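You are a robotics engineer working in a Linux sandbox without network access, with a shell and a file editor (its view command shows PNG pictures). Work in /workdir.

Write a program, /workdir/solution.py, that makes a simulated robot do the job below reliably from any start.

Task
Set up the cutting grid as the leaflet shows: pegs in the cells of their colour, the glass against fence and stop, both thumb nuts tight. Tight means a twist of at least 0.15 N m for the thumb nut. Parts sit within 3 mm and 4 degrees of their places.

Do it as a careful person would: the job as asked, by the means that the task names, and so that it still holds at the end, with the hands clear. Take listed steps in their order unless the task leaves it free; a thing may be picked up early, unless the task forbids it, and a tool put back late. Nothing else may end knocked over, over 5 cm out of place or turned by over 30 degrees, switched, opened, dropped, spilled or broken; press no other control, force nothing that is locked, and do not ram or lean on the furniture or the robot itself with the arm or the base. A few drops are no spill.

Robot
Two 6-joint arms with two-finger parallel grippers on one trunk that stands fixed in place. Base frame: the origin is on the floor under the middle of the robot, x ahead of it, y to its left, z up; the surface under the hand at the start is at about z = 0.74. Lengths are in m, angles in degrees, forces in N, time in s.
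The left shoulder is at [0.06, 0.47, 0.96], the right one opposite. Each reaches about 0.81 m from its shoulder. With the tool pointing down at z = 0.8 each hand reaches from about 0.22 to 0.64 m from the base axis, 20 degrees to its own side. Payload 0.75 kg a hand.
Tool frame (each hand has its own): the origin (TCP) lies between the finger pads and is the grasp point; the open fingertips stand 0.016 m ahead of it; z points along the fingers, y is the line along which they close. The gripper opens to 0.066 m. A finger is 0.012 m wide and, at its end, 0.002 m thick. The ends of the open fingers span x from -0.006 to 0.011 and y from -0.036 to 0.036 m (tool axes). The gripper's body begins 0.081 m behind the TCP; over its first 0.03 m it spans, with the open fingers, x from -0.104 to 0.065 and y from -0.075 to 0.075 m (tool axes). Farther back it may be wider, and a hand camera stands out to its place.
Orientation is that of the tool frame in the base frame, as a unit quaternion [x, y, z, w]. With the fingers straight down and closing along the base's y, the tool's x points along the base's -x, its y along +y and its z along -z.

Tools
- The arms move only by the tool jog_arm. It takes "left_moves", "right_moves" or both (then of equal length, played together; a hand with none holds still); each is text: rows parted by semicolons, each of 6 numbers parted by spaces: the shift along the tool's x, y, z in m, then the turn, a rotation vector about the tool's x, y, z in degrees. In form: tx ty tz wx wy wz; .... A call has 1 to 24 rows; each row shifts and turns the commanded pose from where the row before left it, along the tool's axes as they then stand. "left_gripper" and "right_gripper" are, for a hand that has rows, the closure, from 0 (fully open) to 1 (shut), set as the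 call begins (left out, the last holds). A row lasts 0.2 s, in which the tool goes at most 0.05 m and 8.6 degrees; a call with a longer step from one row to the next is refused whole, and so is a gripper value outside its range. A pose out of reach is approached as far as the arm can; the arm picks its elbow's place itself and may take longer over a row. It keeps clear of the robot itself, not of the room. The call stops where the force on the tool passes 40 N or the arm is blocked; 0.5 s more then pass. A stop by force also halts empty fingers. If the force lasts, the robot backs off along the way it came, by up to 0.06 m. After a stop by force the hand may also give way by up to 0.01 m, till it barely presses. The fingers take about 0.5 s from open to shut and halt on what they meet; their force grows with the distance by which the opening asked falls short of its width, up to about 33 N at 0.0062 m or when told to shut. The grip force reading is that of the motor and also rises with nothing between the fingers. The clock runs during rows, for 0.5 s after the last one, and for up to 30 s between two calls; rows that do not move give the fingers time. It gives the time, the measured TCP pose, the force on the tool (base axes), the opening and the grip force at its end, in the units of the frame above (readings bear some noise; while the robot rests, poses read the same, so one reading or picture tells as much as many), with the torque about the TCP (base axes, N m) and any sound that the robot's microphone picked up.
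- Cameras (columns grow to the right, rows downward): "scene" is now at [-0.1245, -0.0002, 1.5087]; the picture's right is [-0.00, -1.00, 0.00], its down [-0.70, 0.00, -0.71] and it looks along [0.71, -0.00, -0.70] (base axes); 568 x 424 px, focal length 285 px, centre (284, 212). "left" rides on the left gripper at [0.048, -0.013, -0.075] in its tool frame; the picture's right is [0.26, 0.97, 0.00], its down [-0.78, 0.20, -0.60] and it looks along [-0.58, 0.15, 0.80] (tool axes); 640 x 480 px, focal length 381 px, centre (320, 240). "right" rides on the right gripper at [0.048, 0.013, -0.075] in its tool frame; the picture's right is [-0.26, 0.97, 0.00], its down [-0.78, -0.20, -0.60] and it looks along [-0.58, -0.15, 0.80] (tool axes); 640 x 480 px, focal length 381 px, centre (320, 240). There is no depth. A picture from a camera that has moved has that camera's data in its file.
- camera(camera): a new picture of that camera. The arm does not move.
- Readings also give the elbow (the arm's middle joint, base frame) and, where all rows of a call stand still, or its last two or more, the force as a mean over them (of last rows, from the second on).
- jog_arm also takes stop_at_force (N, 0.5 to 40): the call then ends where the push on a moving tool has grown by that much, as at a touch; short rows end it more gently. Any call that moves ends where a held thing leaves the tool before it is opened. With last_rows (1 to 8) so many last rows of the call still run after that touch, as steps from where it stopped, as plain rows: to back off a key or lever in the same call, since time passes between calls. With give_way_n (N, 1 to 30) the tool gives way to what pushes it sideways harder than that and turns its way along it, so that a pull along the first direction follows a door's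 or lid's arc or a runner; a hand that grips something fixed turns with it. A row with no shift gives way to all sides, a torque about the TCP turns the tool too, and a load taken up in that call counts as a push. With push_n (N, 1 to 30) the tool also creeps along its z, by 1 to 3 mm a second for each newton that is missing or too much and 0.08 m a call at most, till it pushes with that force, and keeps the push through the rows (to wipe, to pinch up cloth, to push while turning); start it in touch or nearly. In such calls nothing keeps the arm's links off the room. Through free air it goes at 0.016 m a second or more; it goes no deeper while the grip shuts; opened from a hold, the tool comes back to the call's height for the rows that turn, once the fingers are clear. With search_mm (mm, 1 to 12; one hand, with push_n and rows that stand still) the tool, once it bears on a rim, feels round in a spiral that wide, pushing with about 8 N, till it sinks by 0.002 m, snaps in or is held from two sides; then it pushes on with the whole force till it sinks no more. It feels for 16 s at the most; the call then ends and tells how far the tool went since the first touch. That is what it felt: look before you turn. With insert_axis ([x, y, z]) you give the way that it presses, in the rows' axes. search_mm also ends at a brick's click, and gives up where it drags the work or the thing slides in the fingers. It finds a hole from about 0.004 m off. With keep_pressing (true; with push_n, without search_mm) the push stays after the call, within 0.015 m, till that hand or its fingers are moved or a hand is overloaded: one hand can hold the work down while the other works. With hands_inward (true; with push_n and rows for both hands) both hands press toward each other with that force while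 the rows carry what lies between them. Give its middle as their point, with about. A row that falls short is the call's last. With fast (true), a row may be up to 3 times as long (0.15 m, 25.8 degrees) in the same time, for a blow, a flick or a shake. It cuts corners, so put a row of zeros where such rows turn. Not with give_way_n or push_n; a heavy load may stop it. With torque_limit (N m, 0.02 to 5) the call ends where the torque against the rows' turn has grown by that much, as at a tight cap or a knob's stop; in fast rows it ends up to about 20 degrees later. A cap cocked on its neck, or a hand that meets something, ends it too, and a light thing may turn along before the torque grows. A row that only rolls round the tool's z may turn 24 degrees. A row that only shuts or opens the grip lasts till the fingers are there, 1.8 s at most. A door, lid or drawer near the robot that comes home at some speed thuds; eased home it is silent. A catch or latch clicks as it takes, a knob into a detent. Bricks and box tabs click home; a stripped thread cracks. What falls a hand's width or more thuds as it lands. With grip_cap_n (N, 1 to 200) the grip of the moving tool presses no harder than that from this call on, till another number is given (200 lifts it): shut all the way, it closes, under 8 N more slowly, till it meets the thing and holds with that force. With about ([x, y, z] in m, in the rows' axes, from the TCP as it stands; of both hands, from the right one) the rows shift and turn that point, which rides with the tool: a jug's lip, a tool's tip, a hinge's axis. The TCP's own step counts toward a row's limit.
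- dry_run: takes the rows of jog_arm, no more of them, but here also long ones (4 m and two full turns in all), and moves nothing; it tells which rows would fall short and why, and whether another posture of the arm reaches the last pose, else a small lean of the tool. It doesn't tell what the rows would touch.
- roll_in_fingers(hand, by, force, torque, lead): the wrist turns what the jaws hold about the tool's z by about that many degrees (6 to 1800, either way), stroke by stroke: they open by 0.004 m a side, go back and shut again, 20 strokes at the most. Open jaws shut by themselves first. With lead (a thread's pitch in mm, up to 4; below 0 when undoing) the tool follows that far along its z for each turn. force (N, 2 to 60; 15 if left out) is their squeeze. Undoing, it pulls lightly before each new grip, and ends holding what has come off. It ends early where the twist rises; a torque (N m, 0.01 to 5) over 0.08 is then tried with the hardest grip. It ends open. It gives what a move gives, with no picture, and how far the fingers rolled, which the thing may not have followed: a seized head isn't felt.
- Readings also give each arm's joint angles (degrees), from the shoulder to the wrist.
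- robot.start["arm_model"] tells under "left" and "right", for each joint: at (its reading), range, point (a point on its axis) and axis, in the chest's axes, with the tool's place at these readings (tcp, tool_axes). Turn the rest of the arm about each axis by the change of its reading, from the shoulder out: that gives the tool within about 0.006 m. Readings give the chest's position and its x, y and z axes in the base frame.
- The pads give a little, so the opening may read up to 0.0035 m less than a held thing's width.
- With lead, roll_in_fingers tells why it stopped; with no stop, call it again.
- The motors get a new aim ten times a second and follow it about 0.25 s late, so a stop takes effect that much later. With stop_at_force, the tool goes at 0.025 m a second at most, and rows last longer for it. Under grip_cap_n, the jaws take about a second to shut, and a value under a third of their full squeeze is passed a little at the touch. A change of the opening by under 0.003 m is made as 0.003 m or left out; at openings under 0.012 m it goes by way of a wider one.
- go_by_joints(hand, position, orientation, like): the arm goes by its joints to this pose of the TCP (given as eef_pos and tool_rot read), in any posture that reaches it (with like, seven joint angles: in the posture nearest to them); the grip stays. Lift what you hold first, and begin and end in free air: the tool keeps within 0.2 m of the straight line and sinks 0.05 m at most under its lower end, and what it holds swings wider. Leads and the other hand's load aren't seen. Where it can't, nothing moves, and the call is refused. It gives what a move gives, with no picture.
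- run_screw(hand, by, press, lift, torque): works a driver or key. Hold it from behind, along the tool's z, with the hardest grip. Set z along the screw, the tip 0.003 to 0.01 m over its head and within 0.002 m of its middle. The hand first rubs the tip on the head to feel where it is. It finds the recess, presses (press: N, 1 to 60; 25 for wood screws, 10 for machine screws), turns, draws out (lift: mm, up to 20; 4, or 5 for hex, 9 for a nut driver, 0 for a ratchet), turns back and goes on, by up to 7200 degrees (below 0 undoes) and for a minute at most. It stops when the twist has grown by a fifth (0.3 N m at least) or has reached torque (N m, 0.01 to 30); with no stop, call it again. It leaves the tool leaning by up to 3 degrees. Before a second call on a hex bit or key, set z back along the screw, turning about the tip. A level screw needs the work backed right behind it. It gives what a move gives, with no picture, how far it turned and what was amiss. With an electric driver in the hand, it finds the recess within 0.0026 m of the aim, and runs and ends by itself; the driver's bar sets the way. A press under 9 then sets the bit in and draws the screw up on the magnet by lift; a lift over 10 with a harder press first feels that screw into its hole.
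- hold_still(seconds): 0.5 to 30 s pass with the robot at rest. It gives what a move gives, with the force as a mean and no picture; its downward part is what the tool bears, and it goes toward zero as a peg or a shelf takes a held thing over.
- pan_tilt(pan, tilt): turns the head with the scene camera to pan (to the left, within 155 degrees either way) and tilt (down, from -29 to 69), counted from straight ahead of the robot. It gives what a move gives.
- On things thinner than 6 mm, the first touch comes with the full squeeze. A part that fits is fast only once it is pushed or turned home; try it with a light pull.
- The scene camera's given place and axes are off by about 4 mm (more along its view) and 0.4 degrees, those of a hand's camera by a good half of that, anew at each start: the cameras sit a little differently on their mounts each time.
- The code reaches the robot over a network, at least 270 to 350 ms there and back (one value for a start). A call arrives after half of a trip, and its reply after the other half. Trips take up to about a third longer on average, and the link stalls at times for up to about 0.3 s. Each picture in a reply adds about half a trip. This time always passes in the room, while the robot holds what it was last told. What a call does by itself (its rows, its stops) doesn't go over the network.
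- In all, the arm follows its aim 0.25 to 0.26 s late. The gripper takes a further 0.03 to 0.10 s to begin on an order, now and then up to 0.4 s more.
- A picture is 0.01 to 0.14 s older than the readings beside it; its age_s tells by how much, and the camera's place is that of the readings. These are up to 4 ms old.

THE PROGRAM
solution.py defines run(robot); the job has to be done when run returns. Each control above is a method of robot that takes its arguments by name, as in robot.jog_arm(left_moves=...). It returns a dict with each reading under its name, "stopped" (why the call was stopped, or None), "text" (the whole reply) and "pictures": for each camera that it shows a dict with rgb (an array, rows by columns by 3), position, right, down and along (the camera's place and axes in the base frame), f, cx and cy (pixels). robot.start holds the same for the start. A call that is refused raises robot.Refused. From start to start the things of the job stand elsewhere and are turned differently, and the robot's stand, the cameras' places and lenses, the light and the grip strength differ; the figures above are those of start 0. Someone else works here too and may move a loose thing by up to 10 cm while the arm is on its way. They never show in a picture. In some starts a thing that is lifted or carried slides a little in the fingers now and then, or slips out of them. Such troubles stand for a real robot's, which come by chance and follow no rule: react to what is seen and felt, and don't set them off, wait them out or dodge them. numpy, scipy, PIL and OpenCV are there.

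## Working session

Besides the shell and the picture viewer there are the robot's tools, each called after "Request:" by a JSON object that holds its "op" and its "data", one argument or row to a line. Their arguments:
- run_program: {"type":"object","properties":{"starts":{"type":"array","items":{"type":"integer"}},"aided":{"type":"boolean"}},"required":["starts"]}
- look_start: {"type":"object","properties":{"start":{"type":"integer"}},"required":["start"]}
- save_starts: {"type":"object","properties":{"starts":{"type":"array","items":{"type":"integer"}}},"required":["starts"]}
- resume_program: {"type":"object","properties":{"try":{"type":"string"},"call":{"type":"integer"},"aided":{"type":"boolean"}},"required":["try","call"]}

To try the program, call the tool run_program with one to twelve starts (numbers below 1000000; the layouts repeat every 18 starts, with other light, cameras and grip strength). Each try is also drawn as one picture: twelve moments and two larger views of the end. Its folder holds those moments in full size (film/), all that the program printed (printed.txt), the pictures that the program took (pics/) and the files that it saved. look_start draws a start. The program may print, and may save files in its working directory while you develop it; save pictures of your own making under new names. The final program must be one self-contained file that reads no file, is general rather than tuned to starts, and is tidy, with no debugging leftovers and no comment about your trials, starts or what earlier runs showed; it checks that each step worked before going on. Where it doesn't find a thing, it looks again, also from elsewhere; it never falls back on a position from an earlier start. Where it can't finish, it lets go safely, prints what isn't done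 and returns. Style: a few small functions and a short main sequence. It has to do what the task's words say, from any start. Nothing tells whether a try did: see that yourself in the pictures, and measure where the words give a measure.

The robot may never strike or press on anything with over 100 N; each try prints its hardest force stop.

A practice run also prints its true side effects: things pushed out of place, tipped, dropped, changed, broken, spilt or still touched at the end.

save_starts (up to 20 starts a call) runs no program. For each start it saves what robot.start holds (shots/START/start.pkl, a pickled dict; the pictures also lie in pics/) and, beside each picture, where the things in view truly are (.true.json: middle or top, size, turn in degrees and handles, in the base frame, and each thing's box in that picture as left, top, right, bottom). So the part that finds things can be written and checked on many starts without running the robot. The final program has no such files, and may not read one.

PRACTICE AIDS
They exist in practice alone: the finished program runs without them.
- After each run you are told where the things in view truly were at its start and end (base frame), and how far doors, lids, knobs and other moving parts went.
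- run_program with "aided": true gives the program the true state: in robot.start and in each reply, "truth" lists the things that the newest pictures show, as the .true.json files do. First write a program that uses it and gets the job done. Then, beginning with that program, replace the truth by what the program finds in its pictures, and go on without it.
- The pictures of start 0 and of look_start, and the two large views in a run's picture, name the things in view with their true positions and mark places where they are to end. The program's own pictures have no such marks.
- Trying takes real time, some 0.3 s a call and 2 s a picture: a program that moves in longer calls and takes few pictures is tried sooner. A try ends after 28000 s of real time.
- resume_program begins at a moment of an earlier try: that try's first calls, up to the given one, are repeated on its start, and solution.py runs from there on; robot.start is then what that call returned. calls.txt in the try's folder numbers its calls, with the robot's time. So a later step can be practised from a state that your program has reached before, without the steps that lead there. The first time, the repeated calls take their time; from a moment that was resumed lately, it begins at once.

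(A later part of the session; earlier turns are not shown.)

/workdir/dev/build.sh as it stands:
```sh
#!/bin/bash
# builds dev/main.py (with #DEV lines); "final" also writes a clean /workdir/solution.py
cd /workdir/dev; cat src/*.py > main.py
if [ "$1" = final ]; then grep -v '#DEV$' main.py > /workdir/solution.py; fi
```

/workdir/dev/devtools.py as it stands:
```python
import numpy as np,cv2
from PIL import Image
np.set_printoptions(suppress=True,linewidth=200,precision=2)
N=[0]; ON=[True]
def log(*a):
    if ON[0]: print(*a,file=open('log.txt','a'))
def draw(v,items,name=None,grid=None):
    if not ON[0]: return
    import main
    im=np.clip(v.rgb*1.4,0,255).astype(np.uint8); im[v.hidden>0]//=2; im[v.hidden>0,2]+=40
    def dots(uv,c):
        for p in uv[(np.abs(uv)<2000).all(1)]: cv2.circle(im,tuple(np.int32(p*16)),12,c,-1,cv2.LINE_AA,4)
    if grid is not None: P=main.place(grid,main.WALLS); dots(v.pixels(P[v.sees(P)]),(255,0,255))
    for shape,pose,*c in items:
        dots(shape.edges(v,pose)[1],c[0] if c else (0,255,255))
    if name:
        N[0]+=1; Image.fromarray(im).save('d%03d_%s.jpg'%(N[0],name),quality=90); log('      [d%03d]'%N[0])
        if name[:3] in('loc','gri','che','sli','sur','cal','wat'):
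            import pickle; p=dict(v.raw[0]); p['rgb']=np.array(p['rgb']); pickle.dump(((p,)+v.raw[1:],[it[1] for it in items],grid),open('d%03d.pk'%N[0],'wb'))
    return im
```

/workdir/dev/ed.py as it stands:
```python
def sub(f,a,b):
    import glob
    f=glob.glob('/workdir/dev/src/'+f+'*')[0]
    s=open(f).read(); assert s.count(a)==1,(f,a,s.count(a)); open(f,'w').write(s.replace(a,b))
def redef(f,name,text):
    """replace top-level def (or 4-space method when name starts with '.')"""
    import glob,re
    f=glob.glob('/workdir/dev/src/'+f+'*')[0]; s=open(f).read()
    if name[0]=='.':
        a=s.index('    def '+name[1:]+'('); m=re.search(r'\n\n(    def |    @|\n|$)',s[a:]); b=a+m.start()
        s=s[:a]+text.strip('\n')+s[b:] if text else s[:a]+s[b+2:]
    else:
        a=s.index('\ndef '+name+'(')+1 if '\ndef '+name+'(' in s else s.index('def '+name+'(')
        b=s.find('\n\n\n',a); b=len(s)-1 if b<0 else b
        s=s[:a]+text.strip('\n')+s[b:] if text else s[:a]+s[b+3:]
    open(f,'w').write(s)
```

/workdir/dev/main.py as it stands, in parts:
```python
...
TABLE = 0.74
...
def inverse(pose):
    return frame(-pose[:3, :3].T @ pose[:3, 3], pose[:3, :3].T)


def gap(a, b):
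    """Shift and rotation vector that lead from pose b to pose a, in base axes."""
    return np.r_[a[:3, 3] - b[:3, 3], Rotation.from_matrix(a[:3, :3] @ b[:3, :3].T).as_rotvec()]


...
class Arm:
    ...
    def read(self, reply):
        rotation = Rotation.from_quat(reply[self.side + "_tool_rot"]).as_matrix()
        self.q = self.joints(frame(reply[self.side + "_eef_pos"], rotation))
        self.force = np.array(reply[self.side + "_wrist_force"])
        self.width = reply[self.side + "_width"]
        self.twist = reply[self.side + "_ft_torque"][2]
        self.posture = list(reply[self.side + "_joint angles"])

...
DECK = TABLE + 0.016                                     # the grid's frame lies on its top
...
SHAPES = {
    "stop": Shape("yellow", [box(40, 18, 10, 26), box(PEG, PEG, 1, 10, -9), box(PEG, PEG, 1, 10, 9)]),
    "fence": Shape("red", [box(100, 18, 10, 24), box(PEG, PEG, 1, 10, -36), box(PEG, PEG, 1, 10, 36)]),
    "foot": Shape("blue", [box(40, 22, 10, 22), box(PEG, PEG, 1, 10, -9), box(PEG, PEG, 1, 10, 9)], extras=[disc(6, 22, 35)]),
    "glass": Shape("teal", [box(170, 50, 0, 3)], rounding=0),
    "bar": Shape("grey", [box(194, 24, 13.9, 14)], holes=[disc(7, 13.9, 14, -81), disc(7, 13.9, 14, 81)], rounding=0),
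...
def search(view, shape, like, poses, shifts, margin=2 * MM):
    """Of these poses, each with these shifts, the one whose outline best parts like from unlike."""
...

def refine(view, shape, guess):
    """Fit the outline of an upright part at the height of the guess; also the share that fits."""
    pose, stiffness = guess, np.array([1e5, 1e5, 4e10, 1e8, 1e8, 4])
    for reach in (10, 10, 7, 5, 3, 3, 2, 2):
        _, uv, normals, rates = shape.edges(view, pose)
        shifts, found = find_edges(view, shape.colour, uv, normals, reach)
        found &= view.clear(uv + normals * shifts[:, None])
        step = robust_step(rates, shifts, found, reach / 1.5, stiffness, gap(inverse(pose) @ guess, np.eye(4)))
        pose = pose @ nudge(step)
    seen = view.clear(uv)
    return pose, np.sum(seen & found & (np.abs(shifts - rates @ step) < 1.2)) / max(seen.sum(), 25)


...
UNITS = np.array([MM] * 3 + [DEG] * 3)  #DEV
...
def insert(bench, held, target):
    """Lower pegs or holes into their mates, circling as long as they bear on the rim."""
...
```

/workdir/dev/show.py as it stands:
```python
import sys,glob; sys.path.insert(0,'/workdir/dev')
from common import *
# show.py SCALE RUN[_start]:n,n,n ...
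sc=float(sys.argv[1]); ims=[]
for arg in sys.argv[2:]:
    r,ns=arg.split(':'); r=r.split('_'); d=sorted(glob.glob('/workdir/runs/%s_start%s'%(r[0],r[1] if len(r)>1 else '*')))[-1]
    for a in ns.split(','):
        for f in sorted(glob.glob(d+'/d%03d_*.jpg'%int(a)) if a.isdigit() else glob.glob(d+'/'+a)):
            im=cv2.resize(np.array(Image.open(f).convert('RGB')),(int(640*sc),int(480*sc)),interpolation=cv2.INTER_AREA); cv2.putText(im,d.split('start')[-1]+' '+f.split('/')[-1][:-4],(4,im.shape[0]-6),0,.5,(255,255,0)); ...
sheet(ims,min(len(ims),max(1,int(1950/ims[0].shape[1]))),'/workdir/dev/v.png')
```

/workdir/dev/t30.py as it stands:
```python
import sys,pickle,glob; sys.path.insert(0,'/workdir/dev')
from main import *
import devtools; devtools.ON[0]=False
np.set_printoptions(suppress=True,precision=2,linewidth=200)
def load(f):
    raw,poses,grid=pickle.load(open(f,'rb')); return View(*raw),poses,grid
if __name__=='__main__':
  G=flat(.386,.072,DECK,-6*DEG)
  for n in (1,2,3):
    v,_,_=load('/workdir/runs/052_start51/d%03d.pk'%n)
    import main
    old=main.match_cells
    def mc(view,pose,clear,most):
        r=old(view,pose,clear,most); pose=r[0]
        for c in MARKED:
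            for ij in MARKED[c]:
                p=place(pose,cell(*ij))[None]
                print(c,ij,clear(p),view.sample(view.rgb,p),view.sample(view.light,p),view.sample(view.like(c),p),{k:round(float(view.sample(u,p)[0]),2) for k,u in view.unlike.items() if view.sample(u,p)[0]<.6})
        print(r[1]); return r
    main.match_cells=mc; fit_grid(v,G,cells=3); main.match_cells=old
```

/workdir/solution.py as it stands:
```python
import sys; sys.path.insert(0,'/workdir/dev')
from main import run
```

```bash
cd /workdir/dev; cp -r src src_056; cat > /tmp/x.py <<'E'
from ed import *
sub('e','''def refine(view, shape, guess):
    """Fit the outline of an upright part at the height of the guess; also the share that fits."""
    pose, stiffness = guess, np.array([1e5, 1e5, 4e10, 1e8, 1e8, 4])
''','''def refine(view, shape, guess, free=False):
    """Fit a part's outline, at the height and tilt of the guess unless it is free; also the share that fits."""
    pose, stiffness = guess, np.array([1e5, 1e5, 2e4, 300, 10, 4] if free else [1e5, 1e5, 4e10, 1e8, 1e8, 4])
''')
E
PYTHONPATH=. python /tmp/x.py; ./build.sh; cat > t50.py <<'E'
import sys,glob; sys.path.insert(0,'/workdir/dev')
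from t30 import *
for kind in ('bar','glass','fence'):
  rows=[]
  for f in sorted(glob.glob('/workdir/runs/05[346]_start*/d*_loc_%s.jpg'%kind)):
    v,(p,),_=load(f[:f.index('_loc')]+'.pk')
    sh=SHAPES[kind].body if TABLE + 0.003 < p[2, 3] < DECK - 0.005 else SHAPES[kind]
    a,s0=refine(v,sh,p); b,s1=refine(v,sh,a,True)
    g=gap(inverse(a)@b,np.eye(4))/UNITS
    rows.append((s0,s1,*g,v.tool[2,3]))
    if s1>s0+.1: print(f[14:],round(s0,2),round(s1,2),g,round(p[2,3],3),round(v.tool[2,3],3))
  R=np.array(rows)
  for hi in (1,0):
    r=R[(R[:,-1]>.85)==hi]; print(kind,hi,len(r),'med',np.median(r,0),'q90',np.quantile(abs(r),.9,0)[2:8])
E
python t50.py
```

```text
053_start44/d068_loc_bar.jpg 0.77 1.0 [-5.22  0.4  -2.25 -0.64  0.1   0.36] 0.74 0.806
053_start58/d065_loc_bar.jpg 0.7 0.99 [ 4.8  -0.12  1.61 -0.2   1.79 -0.01] 0.74 0.804
054_start44/d065_loc_bar.jpg 0.62 1.0 [-5.16  0.54 -2.25 -0.62  0.1   0.05] 0.74 0.808
054_start61/d085_loc_bar.jpg 0.89 0.99 [-3.29  0.29  2.69 -0.07  0.06 -0.15] 0.74 0.808
056_start103/d081_loc_bar.jpg 0.63 0.94 [-3.18  4.56 13.95 -4.68 -1.16  0.45] 0.74 0.886
056_start103/d082_loc_bar.jpg 0.23 0.97 [-20.22   1.62  16.73  -1.94  -0.13  -1.79] 0.74 0.807
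056_start103/d085_loc_bar.jpg 0.61 0.93 [-3.59  4.87 14.14 -4.42 -1.12  0.45] 0.74 0.881
056_start103/d086_loc_bar.jpg 0.24 0.98 [-20.79   1.46  17.14  -1.82  -0.11  -1.74] 0.74 0.807
056_start103/d089_loc_bar.jpg 0.62 0.93 [-3.17  4.4  13.67 -4.93 -1.25  0.5 ] 0.74 0.884
056_start103/d090_loc_bar.jpg 0.22 0.96 [-21.01   1.5   16.9   -1.61  -0.06  -1.71] 0.74 0.805
056_start103/d093_loc_bar.jpg 0.61 0.95 [-3.64  4.9  14.09 -4.53 -1.12  0.45] 0.74 0.882
056_start103/d094_loc_bar.jpg 0.24 0.97 [-21.1    1.42  17.07  -1.54  -0.09  -1.75] 0.74 0.805
056_start103/d097_loc_bar.jpg 0.62 0.93 [-2.71  4.21 13.19 -5.14 -1.26  0.52] 0.74 0.88
056_start103/d098_loc_bar.jpg 0.22 0.97 [-20.63   1.65  16.97  -1.67  -0.09  -1.83] 0.74 0.807
056_start103/d101_loc_bar.jpg 0.61 0.93 [-3.16  4.72 14.03 -4.55 -1.13  0.45] 0.74 0.882
056_start103/d102_loc_bar.jpg 0.48 0.97 [-20.78   2.16  16.85  -1.56  -0.09   0.06] 0.74 0.806
056_start103/d105_loc_bar.jpg 0.63 0.94 [-3.25  4.54 14.04 -4.82 -1.2   0.47] 0.74 0.884
056_start103/d106_loc_bar.jpg 0.23 0.95 [-20.74   1.39  17.16  -1.46  -0.01  -1.69] 0.74 0.808
056_start103/d109_loc_bar.jpg 0.62 0.94 [-3.13  4.54 13.8  -4.8  -1.15  0.46] 0.74 0.882
056_start103/d110_loc_bar.jpg 0.23 0.97 [-20.67   1.61  17.1   -1.66   0.06  -1.74] 0.74 0.806
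056_start103/d113_loc_bar.jpg 0.62 0.94 [-3.39  4.84 14.23 -4.42 -1.06  0.42] 0.74 0.881
056_start103/d114_loc_bar.jpg 0.24 0.96 [-20.65   1.61  16.98  -1.4   -0.05  -1.72] 0.74 0.807
056_start103/d117_loc_bar.jpg 0.62 0.92 [-2.79  4.37 13.46 -4.85 -1.23  0.5 ] 0.74 0.882
056_start103/d118_loc_bar.jpg 0.24 0.97 [-20.91   1.44  17.25  -1.48  -0.09  -1.72] 0.74 0.808
056_start103/d121_loc_bar.jpg 0.62 0.88 [-2.69  3.94 12.75 -5.47 -1.08  0.44] 0.74 0.881
056_start103/d122_loc_bar.jpg 0.24 0.98 [-20.56   1.34  16.98  -1.31  -0.07  -1.72] 0.74 0.807
056_start106/d082_loc_bar.jpg 0.83 1.0 [ 3.97 -0.28  2.43  0.14  0.7  -0.17] 0.74 0.806
bar 1 72 med [ 0.99  0.99 -0.35 -0.03  1.6  -1.51 -0.01  0.03  0.88] q90 [ 3.1   4.4  13.65  4.55  1.22  0.45]
bar 0 72 med [ 1.    1.   -0.49  0.07  0.69  0.06  0.04 -0.    0.81] q90 [20.65  1.44 16.97  1.47  0.57  1.72]
053_start39/d055_loc_glass.jpg 0.79 0.94 [-0.73 -0.46  0.08  1.74 -0.95  0.9 ] 0.758 0.88
053_start41/d067_loc_glass.jpg 0.8 1.0 [-0.03 -0.62 -0.45  1.74  0.12  0.22] 0.758 0.898
053_start42/d054_loc_glass.jpg 0.83 1.0 [ 1.49  0.22  1.17 -0.21  0.28  0.31] 0.758 0.818
053_start42/d061_loc_glass.jpg 0.83 1.0 [ 1.65  0.19  1.21 -0.19  0.41  0.34] 0.758 0.819
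053_start43/d057_loc_glass.jpg 0.83 1.0 [ 0.47  0.39  1.04  1.96  0.37 -0.27] 0.758 0.883
053_start44/d055_loc_glass.jpg 0.77 0.99 [ 0.29 -0.16  0.36  1.68  0.52 -0.49] 0.758 0.889
053_start44/d056_loc_glass.jpg 0.82 1.0 [-1.1  -0.34 -1.35 -0.11  0.13 -0.12] 0.758 0.816
053_start49/d061_loc_glass.jpg 0.89 1.0 [ 0.03 -0.26 -0.11  1.44  0.1   0.15] 0.758 0.902
053_start51/d064_loc_glass.jpg 0.76 1.0 [ 1.66  0.47 -1.95  0.07 -0.14 -0.41] 0.758 0.816
053_start55/d071_loc_glass.jpg 0.86 0.99 [-0.27 -0.78 -0.74  1.36 -0.1   0.14] 0.758 0.897
053_start55/d072_loc_glass.jpg 0.61 0.99 [-2.17 -0.89 -3.13 -0.04  0.5  -0.12] 0.758 0.818
053_start55/d082_loc_glass.jpg 0.74 0.99 [-0.22 -1.   -0.67  1.63 -0.07  0.15] 0.758 0.896
053_start55/d083_loc_glass.jpg 0.61 1.0 [-1.83 -0.8  -2.88 -0.14  0.59 -0.16] 0.758 0.817
053_start55/d094_loc_glass.jpg 0.71 1.0 [-1.37 -0.55 -2.06 -0.16  0.38 -0.24] 0.758 0.817
053_start55/d106_loc_glass.jpg 0.71 0.87 [-1.65 -0.54  2.29  0.16  0.28  0.49] 0.756 0.817
053_start55/d121_loc_glass.jpg 0.68 0.86 [-1.77 -0.55  2.31  0.07  0.23  0.53] 0.756 0.814
053_start55/d127_loc_glass.jpg 0.54 0.83 [-1.98 -0.35  2.83 -0.07  0.46  0.42] 0.756 0.815
053_start55/d138_loc_glass.jpg 0.87 1.0 [ 0.37  0.56 -1.53  0.18  0.2   0.08] 0.74 0.889
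053_start55/d139_loc_glass.jpg 0.83 1.0 [ 1.45  0.28 -1.37 -0.16  0.24 -0.36] 0.74 0.801
053_start58/d052_loc_glass.jpg 0.55 1.0 [-0.63 -0.35 -1.67  2.32  0.46 -0.36] 0.758 0.892
053_start68/d061_loc_glass.jpg 0.78 0.94 [-0.95 -2.87 -2.34  2.3   0.24 -0.21] 0.758 0.881
053_start68/d062_loc_glass.jpg 0.68 1.0 [-2.04 -0.4  -1.93 -0.08 -0.14 -0.48] 0.758 0.817
054_start42/d051_loc_glass.jpg 0.83 1.0 [ 1.74  0.19  1.23 -0.17  0.43  0.34] 0.758 0.819
054_start44/d055_loc_glass.jpg 0.77 0.98 [ 0.29 -0.43 -0.06  1.53  0.77 -0.73] 0.758 0.891
054_start44/d056_loc_glass.jpg 0.75 1.0 [-1.28 -0.37 -1.48 -0.16  0.07 -0.09] 0.758 0.819
054_start55/d082_loc_glass.jpg 0.86 0.99 [-0.78 -1.22 -1.96  0.96 -0.43 -0.08] 0.758 0.896
054_start55/d083_loc_glass.jpg 0.61 1.0 [-2.07 -0.84 -3.01 -0.06  0.48 -0.11] 0.758 0.817
054_start55/d088_loc_glass.jpg 0.85 0.99 [-0.89 -1.88 -2.25  0.67 -0.36  0.44] 0.758 0.892
054_start55/d089_loc_glass.jpg 0.69 1.0 [-1.27 -0.63 -2.22  0.    0.57 -0.2 ] 0.758 0.817
054_start56/d054_loc_glass.jpg 0.75 0.92 [-0.42 -1.63 -1.54  1.08  0.19 -0.15] 0.758 0.892
054_start60/d070_loc_glass.jpg 0.75 1.0 [ 1.86  0.27  1.54 -0.03  0.27  0.42] 0.758 0.817
054_start61/d067_loc_glass.jpg 0.67 0.94 [-0.4  -2.16 -1.78  1.68  0.53 -0.45] 0.758 0.88
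054_start61/d073_loc_glass.jpg 0.67 0.93 [ 0.63 -0.28  0.71  2.64  0.68 -0.56] 0.758 0.882
054_start62/d057_loc_glass.jpg 0.67 0.98 [-0.37 -1.72 -1.47  1.74  0.06 -0.01] 0.758 0.897
054_start66/d053_loc_glass.jpg 0.83 1.0 [-0.11 -0.61 -0.45  1.84 -0.27 -0.04] 0.758 0.898
054_start66/d054_loc_glass.jpg 0.76 0.99 [ 1.54  0.43 -1.91 -0.12 -0.16 -0.47] 0.758 0.819
056_start100/d082_loc_glass.jpg 0.8 0.95 [ 1.11 -0.12  0.41  1.61  0.78 -0.58] 0.758 0.877
056_start100/d083_loc_glass.jpg 0.77 0.99 [ 1.79  0.45  1.48 -0.21 -0.06  0.49] 0.758 0.821
056_start101/d054_loc_glass.jpg 0.65 0.96 [-0.48 -2.01 -1.54  1.86  0.31 -0.25] 0.758 0.878
056_start101/d059_loc_glass.jpg 0.73 0.91 [-0.03 -0.05  0.75  2.49 -0.45  0.65] 0.756 0.887
056_start102/d070_loc_glass.jpg 0.75 1.0 [-0.24 -1.13 -0.75  1.82 -0.3   0.23] 0.758 0.893
056_start102/d071_loc_glass.jpg 0.79 1.0 [ 1.61  0.45 -1.92 -0.   -0.09 -0.34] 0.758 0.817
056_start104/d056_loc_glass.jpg 0.57 0.98 [-1.41 -1.53 -2.29  2.05 -0.29 -0.72] 0.758 0.879
056_start104/d057_loc_glass.jpg 0.66 1.0 [-2.06 -0.44 -2.13  0.06 -0.06 -0.48] 0.758 0.818
056_start106/d072_loc_glass.jpg 0.68 0.92 [ 0.16 -1.19 -0.76  1.91  0.76 -0.53] 0.758 0.887
056_start108/d069_loc_glass.jpg 0.88 1.0 [ 1.49  0.18  1.22 -0.04  0.28  0.31] 0.758 0.819
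056_start109/d064_loc_glass.jpg 0.74 0.97 [ 0.33 -0.65 -0.03  1.99  0.77 -0.7 ] 0.758 0.879
056_start109/d065_loc_glass.jpg 0.62 0.99 [-2.11 -0.81 -2.57 -0.01  0.19 -0.04] 0.758 0.816
glass 1 72 med [ 0.82  0.96 -0.26 -0.1  -0.12  0.57 -0.01 -0.06  0.88] q90 [5.12 2.98 2.88 3.58 7.03 4.78]
glass 0 42 med [ 0.83  1.   -0.28 -0.06 -0.71 -0.05  0.18 -0.08  0.82] q90 [2.03 0.78 2.54 0.2  0.5  0.48]
053_start55/d004_loc_fence.jpg 0.8 0.92 [ 1.19 -0.22  1.15 -1.58  5.61 -1.63] 0.74 0.886
053_start55/d010_loc_fence.jpg 0.84 0.97 [-0.83  0.36  0.01  0.9   1.39 -0.27] 0.74 0.885
054_start44/d014_loc_fence.jpg 0.84 0.98 [ 0.41  0.43  0.52  0.5  -0.69  0.29] 0.74 0.883
054_start55/d003_loc_fence.jpg 0.79 0.91 [ 1.24 -0.05  1.18 -1.11  5.74 -1.65] 0.74 0.885
054_start55/d009_loc_fence.jpg 0.85 0.96 [-0.85  0.58  0.36  1.34  1.59 -0.39] 0.74 0.884
054_start60/d030_loc_fence.jpg 0.74 0.85 [ 0.72 -0.54  0.29 -1.01  6.55  5.16] 0.746 0.864
fence 1 73 med [ 0.88  0.94  0.2   0.2   0.19 -0.2   0.11  0.13  0.88] q90 [0.92 0.66 1.78 1.48 2.57 1.56]
fence 0 41 med [ 0.99  0.99  0.    0.   -0.03  0.    0.   -0.02  0.81] q90 [0.16 0.24 0.47 0.42 1.61 0.28]
```

```bash
cd /workdir/dev; cat > t51.py <<'E'
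import sys,glob,re; sys.path.insert(0,'/workdir/dev')
from t30 import *
for kind in ('glass','bar'):
  for d in sorted(glob.glob('/workdir/runs/05[46]_start*')):
    L=open(d+'/log.txt').read()
    f=sorted(glob.glob(d+'/d*_grip_%s.jpg'%kind))
    if not f: continue
    n=int(f[0].split('/')[-1][1:4]); w=re.search('gripped %s (\S+)'%kind,L).group(1)
    out=[]
    for m in (n-1,n):
        v,(p,),_=load(d+'/d%03d.pk'%m)
        b,s=refine(v,SHAPES[kind],p,True); g=gap(inverse(p)@b,np.eye(4))/UNITS
        out+=['%.2f x %5.1f z %5.1f pitch %5.1f |'%(s,g[0],g[2],g[4])]
    ws=sorted(glob.glob(d+'/d*_watch_%s.jpg'%kind))
    print(kind,d[14:].ljust(13),w,*out,p[:2,3].round(2),'reach %.2f'%np.hypot(p[0,3]-.06,abs(p[1,3])-.47))
E
python t51.py; ls ../shots 2>/dev/null | head -3; python - <<'E'
import json,glob
S={}
for f in glob.glob('/workdir/shots/*/pics/*scene.true.json'):
    j=json.load(open(f)); j=j['things'] if isinstance(j,dict) and 'things' in j else j
    for t in j: S.setdefault(t['name'],set()).add(tuple(t.get('size',())))
for k,v in S.items(): print(k,sorted(v)[:6],len(v))
E
```

```text
glass 054_start42   0.0488 1.00 x   1.7 z   1.2 pitch   0.4 | 1.00 x   1.9 z   1.6 pitch   0.2 | [0.47 0.42] reach 0.42
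glass 054_start44   0.049 1.00 x  -1.3 z  -1.5 pitch   0.1 | 0.99 x  -1.3 z  -1.7 pitch   0.0 | [0.55 0.36] reach 0.50
glass 054_start45   0.049 0.96 x  -0.8 z  -0.2 pitch  -0.5 | 1.00 x  -1.2 z   0.6 pitch   0.1 | [0.66 0.35] reach 0.61
glass 054_start54   0.049 1.00 x   1.1 z   0.5 pitch   0.5 | 1.00 x   1.5 z   0.9 pitch   0.4 | [0.57 0.32] reach 0.53
glass 054_start55   0.049 1.00 x  -2.1 z  -3.0 pitch   0.5 | 1.00 x  -2.3 z  -2.3 pitch   0.2 | [0.56 0.4 ] reach 0.51
glass 054_start56   0.049 1.00 x   0.6 z   0.5 pitch   0.1 | 0.92 x   0.6 z   0.5 pitch  -0.0 | [0.54 0.36] reach 0.49
glass 054_start57   0.049 0.91 x   0.4 z  -0.2 pitch   0.2 | 0.92 x   0.3 z   0.2 pitch   0.1 | [0.61 0.39] reach 0.56
glass 054_start59   0.0492 1.00 x  -0.1 z  -0.7 pitch   0.5 | 1.00 x  -0.4 z  -0.8 pitch   0.0 | [0.58 0.3 ] reach 0.55
glass 054_start60   0.0493 1.00 x   1.9 z   1.5 pitch   0.3 | 1.00 x   2.2 z   2.0 pitch   0.0 | [0.47 0.42] reach 0.42
glass 054_start61   0.049 1.00 x  -0.7 z  -1.0 pitch   0.3 | 0.98 x   0.0 z  -0.0 pitch   0.1 | [0.58 0.37] reach 0.53
glass 054_start62   0.0492 1.00 x  -0.8 z  -1.1 pitch   0.2 | 1.00 x  -1.1 z  -1.3 pitch  -0.0 | [0.55 0.36] reach 0.50
glass 054_start66   0.0491 0.99 x   1.5 z  -1.9 pitch  -0.2 | 1.00 x   1.7 z  -1.4 pitch  -0.3 | [0.57 0.24] reach 0.56
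glass 056_start100  0.049 0.99 x   1.8 z   1.5 pitch  -0.1 | 0.91 x   1.9 z   1.5 pitch  -0.0 | [0.62 0.25] reach 0.60
glass 056_start101  0.0492 1.00 x  -0.5 z  -0.7 pitch   0.1 | 1.00 x   0.3 z  -0.3 pitch   0.2 | [0.57 0.37] reach 0.52
glass 056_start102  0.0491 1.00 x   1.6 z  -1.9 pitch  -0.1 | 0.99 x   1.5 z  -1.8 pitch  -0.0 | [0.57 0.24] reach 0.56
glass 056_start103  0.0488 1.00 x  -0.6 z  -0.9 pitch   0.2 | 1.00 x  -0.3 z  -0.6 pitch   0.2 | [0.59 0.41] reach 0.54
glass 056_start104  0.049 1.00 x  -2.1 z  -2.1 pitch  -0.1 | 1.00 x  -1.7 z  -1.7 pitch   0.0 | [0.58 0.38] reach 0.52
glass 056_start106  0.0491 1.00 x   0.2 z   0.2 pitch   0.0 | 0.99 x   1.0 z   0.7 pitch  -0.1 | [0.48 0.32] reach 0.44
glass 056_start108  0.049 1.00 x   1.5 z   1.2 pitch   0.3 | 0.97 x   2.6 z   1.9 pitch  -0.1 | [0.57 0.32] reach 0.53
glass 056_start109  0.0491 0.99 x  -2.1 z  -2.6 pitch   0.2 | 1.00 x  -2.1 z  -2.3 pitch   0.4 | [0.56 0.4 ] reach 0.51
bar 054_start42   0.0237 1.00 x  -1.4 z   1.2 pitch  -0.0 | 0.98 x  -0.6 z   0.1 pitch  -0.1 | [ 0.43 -0.29] reach 0.41
bar 054_start44   0.0235 1.00 x  -5.2 z  -2.3 pitch   0.1 | 0.84 x  -1.1 z  -2.4 pitch  -0.3 | [ 0.63 -0.23] reach 0.62
bar 054_start45   0.0236 0.99 x   0.2 z  -0.0 pitch   0.1 | 0.99 x   1.4 z  -0.6 pitch   0.2 | [ 0.31 -0.15] reach 0.41
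bar 054_start54   0.0235 1.00 x   1.0 z  -0.2 pitch   0.5 | 1.00 x   1.6 z  -1.4 pitch   0.0 | [ 0.46 -0.31] reach 0.43
bar 054_start55   0.0236 1.00 x   1.3 z   0.5 pitch   0.3 | 0.97 x  -0.9 z   0.1 pitch  -0.5 | [ 0.61 -0.23] reach 0.60
bar 054_start56   0.0235 1.00 x   1.9 z   0.8 pitch   0.6 | 1.00 x   0.4 z   0.4 pitch   0.2 | [ 0.59 -0.3 ] reach 0.56
bar 054_start57   0.0235 1.00 x  -1.6 z   1.2 pitch  -0.1 | 0.98 x  -1.1 z   0.3 pitch  -0.2 | [ 0.47 -0.17] reach 0.51
bar 054_start59   0.0236 1.00 x   0.2 z  -0.3 pitch  -0.1 | 0.99 x   0.4 z   0.1 pitch   0.1 | [ 0.35 -0.31] reach 0.33
bar 054_start60   0.0236 1.00 x  -0.5 z   0.3 pitch  -0.1 | 1.00 x   0.5 z  -0.4 pitch  -0.2 | [ 0.48 -0.32] reach 0.44
bar 054_start61   0.0236 0.99 x  -3.3 z   2.7 pitch   0.1 | 0.99 x  -1.7 z   1.0 pitch  -0.1 | [ 0.62 -0.29] reach 0.59
bar 054_start62   0.0237 0.99 x  -3.4 z  -1.2 pitch  -0.1 | 0.90 x  -0.4 z  -0.6 pitch   1.3 | [ 0.63 -0.23] reach 0.62
bar 054_start66   0.0237 1.00 x   1.8 z  -1.8 pitch  -0.1 | 0.98 x   3.0 z  -1.8 pitch   0.2 | [ 0.54 -0.35] reach 0.49
bar 056_start100  0.0236 1.00 x  -0.6 z   0.4 pitch  -0.0 | 0.99 x   0.5 z   0.0 pitch   0.2 | [ 0.49 -0.32] reach 0.45
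bar 056_start101  0.0238 1.00 x  -0.1 z  -0.1 pitch   0.0 | 1.00 x  -0.6 z  -0.3 pitch  -0.0 | [ 0.67 -0.24] reach 0.65
bar 056_start102  0.0236 1.00 x   1.3 z  -1.2 pitch   0.0 | 1.00 x   2.1 z  -1.5 pitch   0.1 | [ 0.54 -0.35] reach 0.49
bar 056_start103  0.0237 1.00 x  -1.9 z   1.8 pitch   0.1 | 0.98 x  -1.7 z   0.8 pitch  -0.2 | [ 0.51 -0.23] reach 0.51
bar 056_start104  0.0236 1.00 x   0.5 z  -0.1 pitch   0.4 | 1.00 x   0.3 z  -0.6 pitch   0.4 | [ 0.47 -0.09] reach 0.56
bar 056_start106  0.0235 1.00 x   4.0 z   2.4 pitch   0.7 | 1.00 x   2.8 z   2.2 pitch   0.2 | [ 0.6  -0.33] reach 0.56
bar 056_start108  0.0237 1.00 x   0.2 z   0.2 pitch   0.2 | 1.00 x   1.0 z  -1.3 pitch  -0.1 | [ 0.46 -0.31] reach 0.43
bar 056_start109  0.0235 1.00 x  -0.5 z  -0.8 pitch   0.3 | 0.97 x  -1.8 z  -0.7 pitch  -0.1 | [ 0.61 -0.23] reach 0.60
0
1
10
waffle cutting grid [(0.29, 0.218, 0.016)] 1
squaring fence [(0.1, 0.018, 0.024)] 1
glass stop [(0.018, 0.04, 0.026)] 1
bar foot [(0.04, 0.022, 0.035)] 1
long teal glass strip [(0.17, 0.05, 0.003)] 1
guide bar [(0.024, 0.194, 0.014)] 1
thumb nut [(0.028, 0.028, 0.016)] 1
strip rest [(0.15, 0.06, 0.018)] 1
cutting grid leaflet [(0.42, 0.193, 0.265)] 1/workdir/dev/t51.py:8: SyntaxWarning: invalid escape sequence '\S'
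  n=int(f[0].split('/')[-1][1:4]); w=re.search('gripped %s (\S+)'%kind,L).group(1)
```

```bash
cd /workdir/dev; cat > t52.py <<'E'
import sys,glob,re; sys.path.insert(0,'/workdir/dev')
from t30 import *
for d in sorted(glob.glob('/workdir/runs/05[46]_start*'),key=lambda d:int(d.split('start')[1])%18):
    out=[]
    for kind in ('stop','fence','foot','glass','bar'):
        f=sorted(glob.glob(d+'/d*_grip_%s.jpg'%kind))
        if not f: continue
        n=int(f[0].split('/')[-1][1:4])
        v,(p,),_=load(d+'/d%03d.pk'%(n-1))
        b,s=refine(v,SHAPES[kind],p,True); b,s=refine(v,SHAPES[kind],b,True); g=gap(inverse(p)@b,np.eye(4))/UNITS
        out+=['%s %5.1f (%.2f %5.2f)'%(kind,g[2],*p[:2,3])]
    print(d[14:].ljust(13),*out)
E
python t52.py; python show.py 0.9 '056_101:54,55,56'
```

```text
054_start54   stop  -0.5 (0.41  0.30) fence   0.7 (0.47  0.40) foot  -0.3 (0.36  0.38) glass   0.5 (0.57  0.32) bar  -0.2 (0.46 -0.31)
056_start108  stop  -0.6 (0.41  0.30) fence   0.6 (0.47  0.41) foot  -0.5 (0.30  0.42) glass   1.2 (0.57  0.32) bar   0.2 (0.46 -0.31)
056_start109  stop   0.3 (0.42  0.28) fence  -0.7 (0.34  0.50) foot  -0.3 (0.34  0.32) glass  -2.6 (0.56  0.40) bar  -0.8 (0.61 -0.23)
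054_start55   stop   0.3 (0.43  0.28) fence  -0.7 (0.34  0.50) foot  -0.0 (0.35  0.32) glass  -3.0 (0.56  0.40) bar   0.5 (0.61 -0.23)
054_start56   stop   0.1 (0.46  0.32) fence  -0.0 (0.33  0.35) foot   0.8 (0.32 -0.09) glass   0.5 (0.54  0.36) bar   0.9 (0.60 -0.30)
054_start57   stop   0.3 (0.50  0.29) fence  -0.3 (0.30  0.28) foot   0.1 (0.42  0.36) glass  -0.2 (0.61  0.39) bar   1.2 (0.47 -0.17)
054_start59   stop  -0.0 (0.40  0.24) fence   0.0 (0.30  0.27) foot   0.4 (0.69 -0.28) glass  -0.7 (0.58  0.30) bar  -0.3 (0.35 -0.31)
054_start60   stop  -0.3 (0.56  0.31) fence   0.2 (0.31  0.32) foot   2.6 (0.51  0.30) glass   1.5 (0.47  0.42) bar   0.3 (0.48 -0.32)
054_start42   stop  -0.2 (0.56  0.31) fence   0.9 (0.31  0.32) foot  -0.3 (0.50  0.30) glass   1.2 (0.47  0.42) bar   1.2 (0.43 -0.29)
054_start61   stop   0.0 (0.43  0.31) fence  -0.1 (0.42  0.41) foot   0.1 (0.36  0.37) glass  -1.0 (0.58  0.37) bar   2.7 (0.62 -0.29)
054_start44   stop   0.0 (0.42  0.33) fence  -0.1 (0.35  0.40) foot   0.3 (0.47  0.37) glass  -1.5 (0.55  0.36) bar  -2.4 (0.63 -0.23)
054_start62   stop   0.1 (0.42  0.33) fence   0.2 (0.35  0.40) foot   0.3 (0.47  0.37) glass  -1.1 (0.55  0.36) bar  -1.4 (0.63 -0.23)
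054_start45   stop   0.1 (0.45  0.30) fence   0.3 (0.46  0.35) foot  -0.5 (0.37  0.44) glass  -0.2 (0.66  0.35) bar  -0.0 (0.31 -0.15)
056_start100  stop  -0.1 (0.45  0.19) fence  -0.1 (0.45  0.27) foot  -0.6 (0.29  0.03) glass   1.5 (0.62  0.25) bar   0.4 (0.49 -0.32)
056_start101  stop   0.7 (0.50  0.33) fence   0.2 (0.42  0.38) foot  -0.1 (0.27  0.25) glass  -0.7 (0.57  0.37) bar  -0.1 (0.67 -0.24)
056_start102  stop   1.0 (0.41  0.17) fence  -0.2 (0.33  0.25) foot  -0.4 (0.45  0.27) glass  -1.9 (0.57  0.24) bar  -1.2 (0.54 -0.35)
054_start66   stop   0.1 (0.41  0.17) fence  -0.1 (0.33  0.25) foot   0.0 (0.45  0.27) glass  -1.9 (0.57  0.24) bar  -1.8 (0.54 -0.35)
056_start103  stop  -0.0 (0.57  0.28) fence  -0.3 (0.32  0.43) foot  -0.1 (0.36  0.31) glass  -0.9 (0.59  0.41) bar   1.9 (0.51 -0.23)
056_start104  stop  -0.2 (0.38  0.28) fence  -0.1 (0.29  0.44) foot  -0.6 (0.36  0.52) glass  -2.1 (0.58  0.38) bar  -0.1 (0.47 -0.08)
056_start106  stop   0.3 (0.30  0.23) fence   0.2 (0.33  0.31) foot   2.3 (0.54 -0.19) glass   0.2 (0.48  0.32) bar   2.6 (0.60 -0.34)
```

View /workdir/dev/v.png

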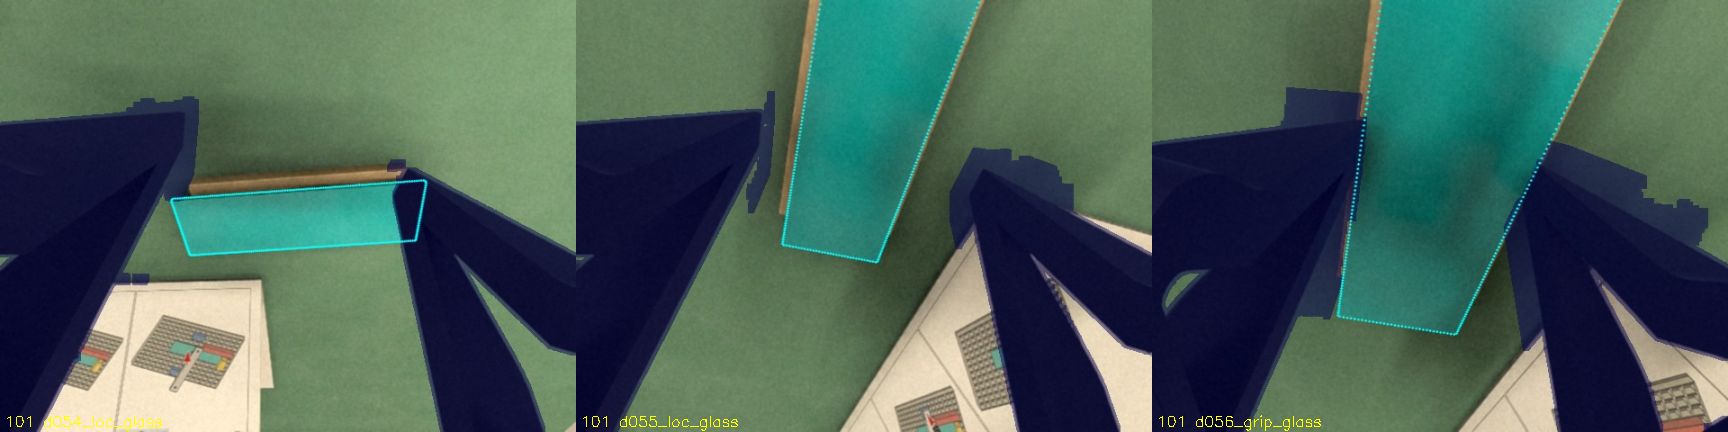

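```bash
cd /workdir/dev; for r in 054_start55 056_start109 054_start42 054_start60; do echo $r; grep '  cal left' ../runs/$r/log.txt | tail -1; grep -A0 '  grasp' ../runs/$r/log.txt | head -0; done; for r in "056 109" "054 60" "056 104" "056 100"; do echo == $r; W=130 ./lx $r 'job glass' 0 22 9999 >/dev/null 2>&1; W=130 ./lx $r 'gripped glass' 4 14; done
```

```text
054_start55
  cal left 1.5 [-0.06 -0.04  0.5   2.35 -2.06  1.44] [0.44 0.11] 12.91
056_start109
  cal left 1.2 [-0.01 -0.    0.45  2.38 -1.98  1.81] [0.44 0.11] 12.99
054_start42
  cal left 1.7 [ 0.02 -0.19 -0.22 -2.04 -1.85  1.11] [0.43 0.06] -91.33
054_start60
  cal left 1.8 [ 0.01 -0.13 -0.28 -2.06 -1.86  0.99] [0.43 0.06] -91.31
== 056 109
  grasp 0.7 along -0.01 pitch 0 [-9.36 56.46 64.87  0.   58.67 79.08] [-50.19  51.77  74.57  -0.02  53.61 -65.47] 0.114
  locate glass 1.0 0.62 [-13.38  -1.31  18.    -0.    -0.     0.16] [d065]
   press -0.4 [-1.5  0.8  3.7]
  at grasp [-0.86  0.49  0.07  0.02  0.14 -0.06] [-1.5  0.8  3.7]
  gripped glass 0.0491 [ 0.   -1.15  0.   -0.02  0.    0.01] row -0.7227548281322432 [d066]
  in hand glass 0.0491 -0.11
  in hand glass 0.0491 0.05
   grid fit 158 158 misfit 0.0 [-0.2 -0.1 -0.7  0.   0.2  0. ]
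  miss [ 0.28 -2.42 37.74 -0.44 -0.42  0.23] [ 2.7 -2.   3.4] [d067]
  in hand glass 0.0491 -0.73
   grid fit 232 234 misfit 0.0 [ 0.1 -0.  -0.1 -0.  -0.  -0. ]
  miss [ 0.41 -1.    8.37 -0.25 -0.08 -0.18] [ 1.2 -0.5  3.6] [d068]
   grid fit 261 261 misfit 0.0 [-0.2  0.  -0.   0.   0.  -0. ]
  miss [-0.14  0.61  4.8   0.27 -0.02 -0.  ] [-0.1  0.5  3.2]
   grid fit 274 275 misfit 0.0 [ 0.1  0.1 -0.1 -0.  -0.   0. ]
  miss [-1.75  0.51  3.2   0.36  0.18 -0.01] [-2.5  2.6  1.7]
   grid fit 269 269 misfit 0.0 [-0.  -0.2  0.2 -0.  -0.   0. ]
  miss [-1.77  0.11  2.98  0.05  0.41 -0.33] [-1.7  2.9  2.9]
   grid fit 266 267 misfit 0.0 [-0.1 -0.   0.1 -0.   0.   0. ]
== 054 60
  locate glass 1.0 0.75 [-15.72  -2.66  18.    -0.     0.    -0.91] [d070]
   press 1.7 [1.7 0.  5.1]
   press -0.6 [ 1.1 -0.9  4.9]
  at grasp [-0.46 -0.57 -0.14 -0.16 -0.04 -0.39] [ 1.1 -0.9  4.9]
  gripped glass 0.0493 [ 0.   -0.33  0.   -0.14  0.    0.32] row 1.4420691948323863 [d071]
  in hand glass 0.0493 0.27
  in hand glass 0.0493 0.1
   grid fit 180 180 misfit 0.0 [ 0.9  0.3  0.5  0.1  0.  -0.1]
  miss [-0.99 -1.84 36.13  0.    0.19  0.31] [ 1.7 -2.3  3.6] [d072]
  in hand glass 0.0493 0.12
   grid fit 263 263 misfit 0.0 [ 0.4 -0.3 -0.1 -0.  -0.   0. ]
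  miss [-2.2  -1.61  5.39 -0.11  0.47  0.04] [ 1.1 -4.4  2.1] [d073]
   grid fit 268 269 misfit 0.0 [ 0.   0.3  0.2 -0.   0.   0. ]
  miss [ 1.49  1.76  7.36  0.76 -0.66 -0.18] [ 1.  -3.3  3.1]
   grid fit 272 280 misfit 0.0 [-0.6  3.1 -0.1  0.  -0.   0.3]
  miss [ 1.51 -0.33  3.35  0.    0.13 -0.53] [-6.5  9.4  2. ]
   grid fit 273 276 misfit 0.0 [-0.8  2.7 -0.2  0.   0.   0.3]
  miss [ 1.43 -0.15  2.58 -0.18  0.91 -0.36] [-4.9  6.8  1.5]
   grid fit 280 282 misfit 0.0 [-0.7  4.3 -0.1 -0.  -0.   0.5]
== 056 104
  locate glass 1.0 0.66 [-14.32  -0.93  18.     0.    -0.    -0.29] [d057]
   press 2.4 [0.5 1.  3.9]
   press -1.7 [-8.1  0.5  3.7]
  at grasp [ 2.13 -1.66 -1.18 -0.06 -0.28  0.12] [-8.1  0.5  3.7]
  gripped glass 0.049 [ 0.    1.55  0.    0.01 -0.   -0.  ] row -1.2515174297545222 [d058]
  in hand glass 0.049 -0.02
  in hand glass 0.049 -0.06
   grid fit 148 149 misfit 0.0 [-0.8 -0.1 -0.3  0.1  0.1 -0. ]
  miss [-1.07  1.24 33.5   0.27  0.34 -0.27] [-6.   5.9  1.5] [d059]
  in hand glass 0.049 0.78
   grid fit 204 204 misfit 0.0 [ 0.1 -0.3  0.  -0.  -0.  -0. ]
  miss [ 0.39 -0.44  7.38 -0.3  -0.27  0.1 ] [ 1.4 -1.3  3.7] [d060]
   grid fit 250 250 misfit 0.0 [-0.1  0.  -0.  -0.   0.  -0. ]
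  miss [-0.93  1.7   6.72  0.32  0.1  -0.06] [-0.7  0.9  3.3]
   grid fit 240 240 misfit 0.0 [-0.1 -0.  -0.1  0.  -0.  -0. ]
  miss [-1.52  0.03  4.11 -0.08  0.26  0.14] [-3.3  3.8  3.4]
   grid fit 260 261 misfit 0.0 [ 0.1  0.1 -0.1 -0.   0.   0. ]
  miss [-1.58 -0.74  3.78 -0.36  0.3  -0.36] [-0.7  1.3  3.9]
   grid fit 254 255 misfit 0.0 [ 0.  -0.2  0.2 -0.   0.   0. ]
== 056 100
  locate glass 1.0 0.77 [-12.92   0.93  18.    -0.    -0.    -0.54] [d083]
   press 0.9 [ 5.1 -1.8  3.2]
   press -0.0 [ 3.6 -1.7  2.8]
  at grasp [-0.65  0.52  0.45  0.06 -0.4   0.02] [ 3.6 -1.7  2.8]
  gripped glass 0.049 [ 0.   -0.75  0.   -0.21 -0.    0.2 ] row 1.2680611278408491 [d084]
  in hand glass 0.049 0.02
  in hand glass 0.049 -0.25
   grid fit 114 114 misfit 0.0 [ 0.6 -0.3  0.3  0.  -0.1 -0. ]
  miss [-1.1  -1.67 32.14 -0.17  0.14 -0.24] [-2.9  3.8  2.1] [d085]
  in hand glass 0.049 -0.25
   grid fit 203 203 misfit 0.0 [ 0.3  0.   0.  -0.   0.   0. ]
  miss [-1.04 -0.78  6.21 -0.14  0.4  -0.17] [-3.1  5.5  2.2] [d086]
   grid fit 216 217 misfit 0.0 [ 0.   0.2 -0.1 -0.  -0.   0. ]
  miss [ 2.46  1.95  7.09  0.48 -0.53 -0.05] [-2.4  2.   2.5]
   grid fit 228 228 misfit 0.0 [-0.2  0.4  0.2  0.   0.   0. ]
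  miss [ 1.24 -0.67  5.56 -0.11 -0.01 -0.51] [-0.8  0.7  2.5]
   grid fit 235 235 misfit 0.0 [-0.4  2.5 -0.   0.  -0.   0.2]
  miss [ 1.35 -0.24  4.07 -0.19  0.65 -0.23] [-1.5  0.3  2.8]
   grid fit 264 266 misfit 0.0 [-1.7  4.  -0.2 -0.   0.   0.4]
```

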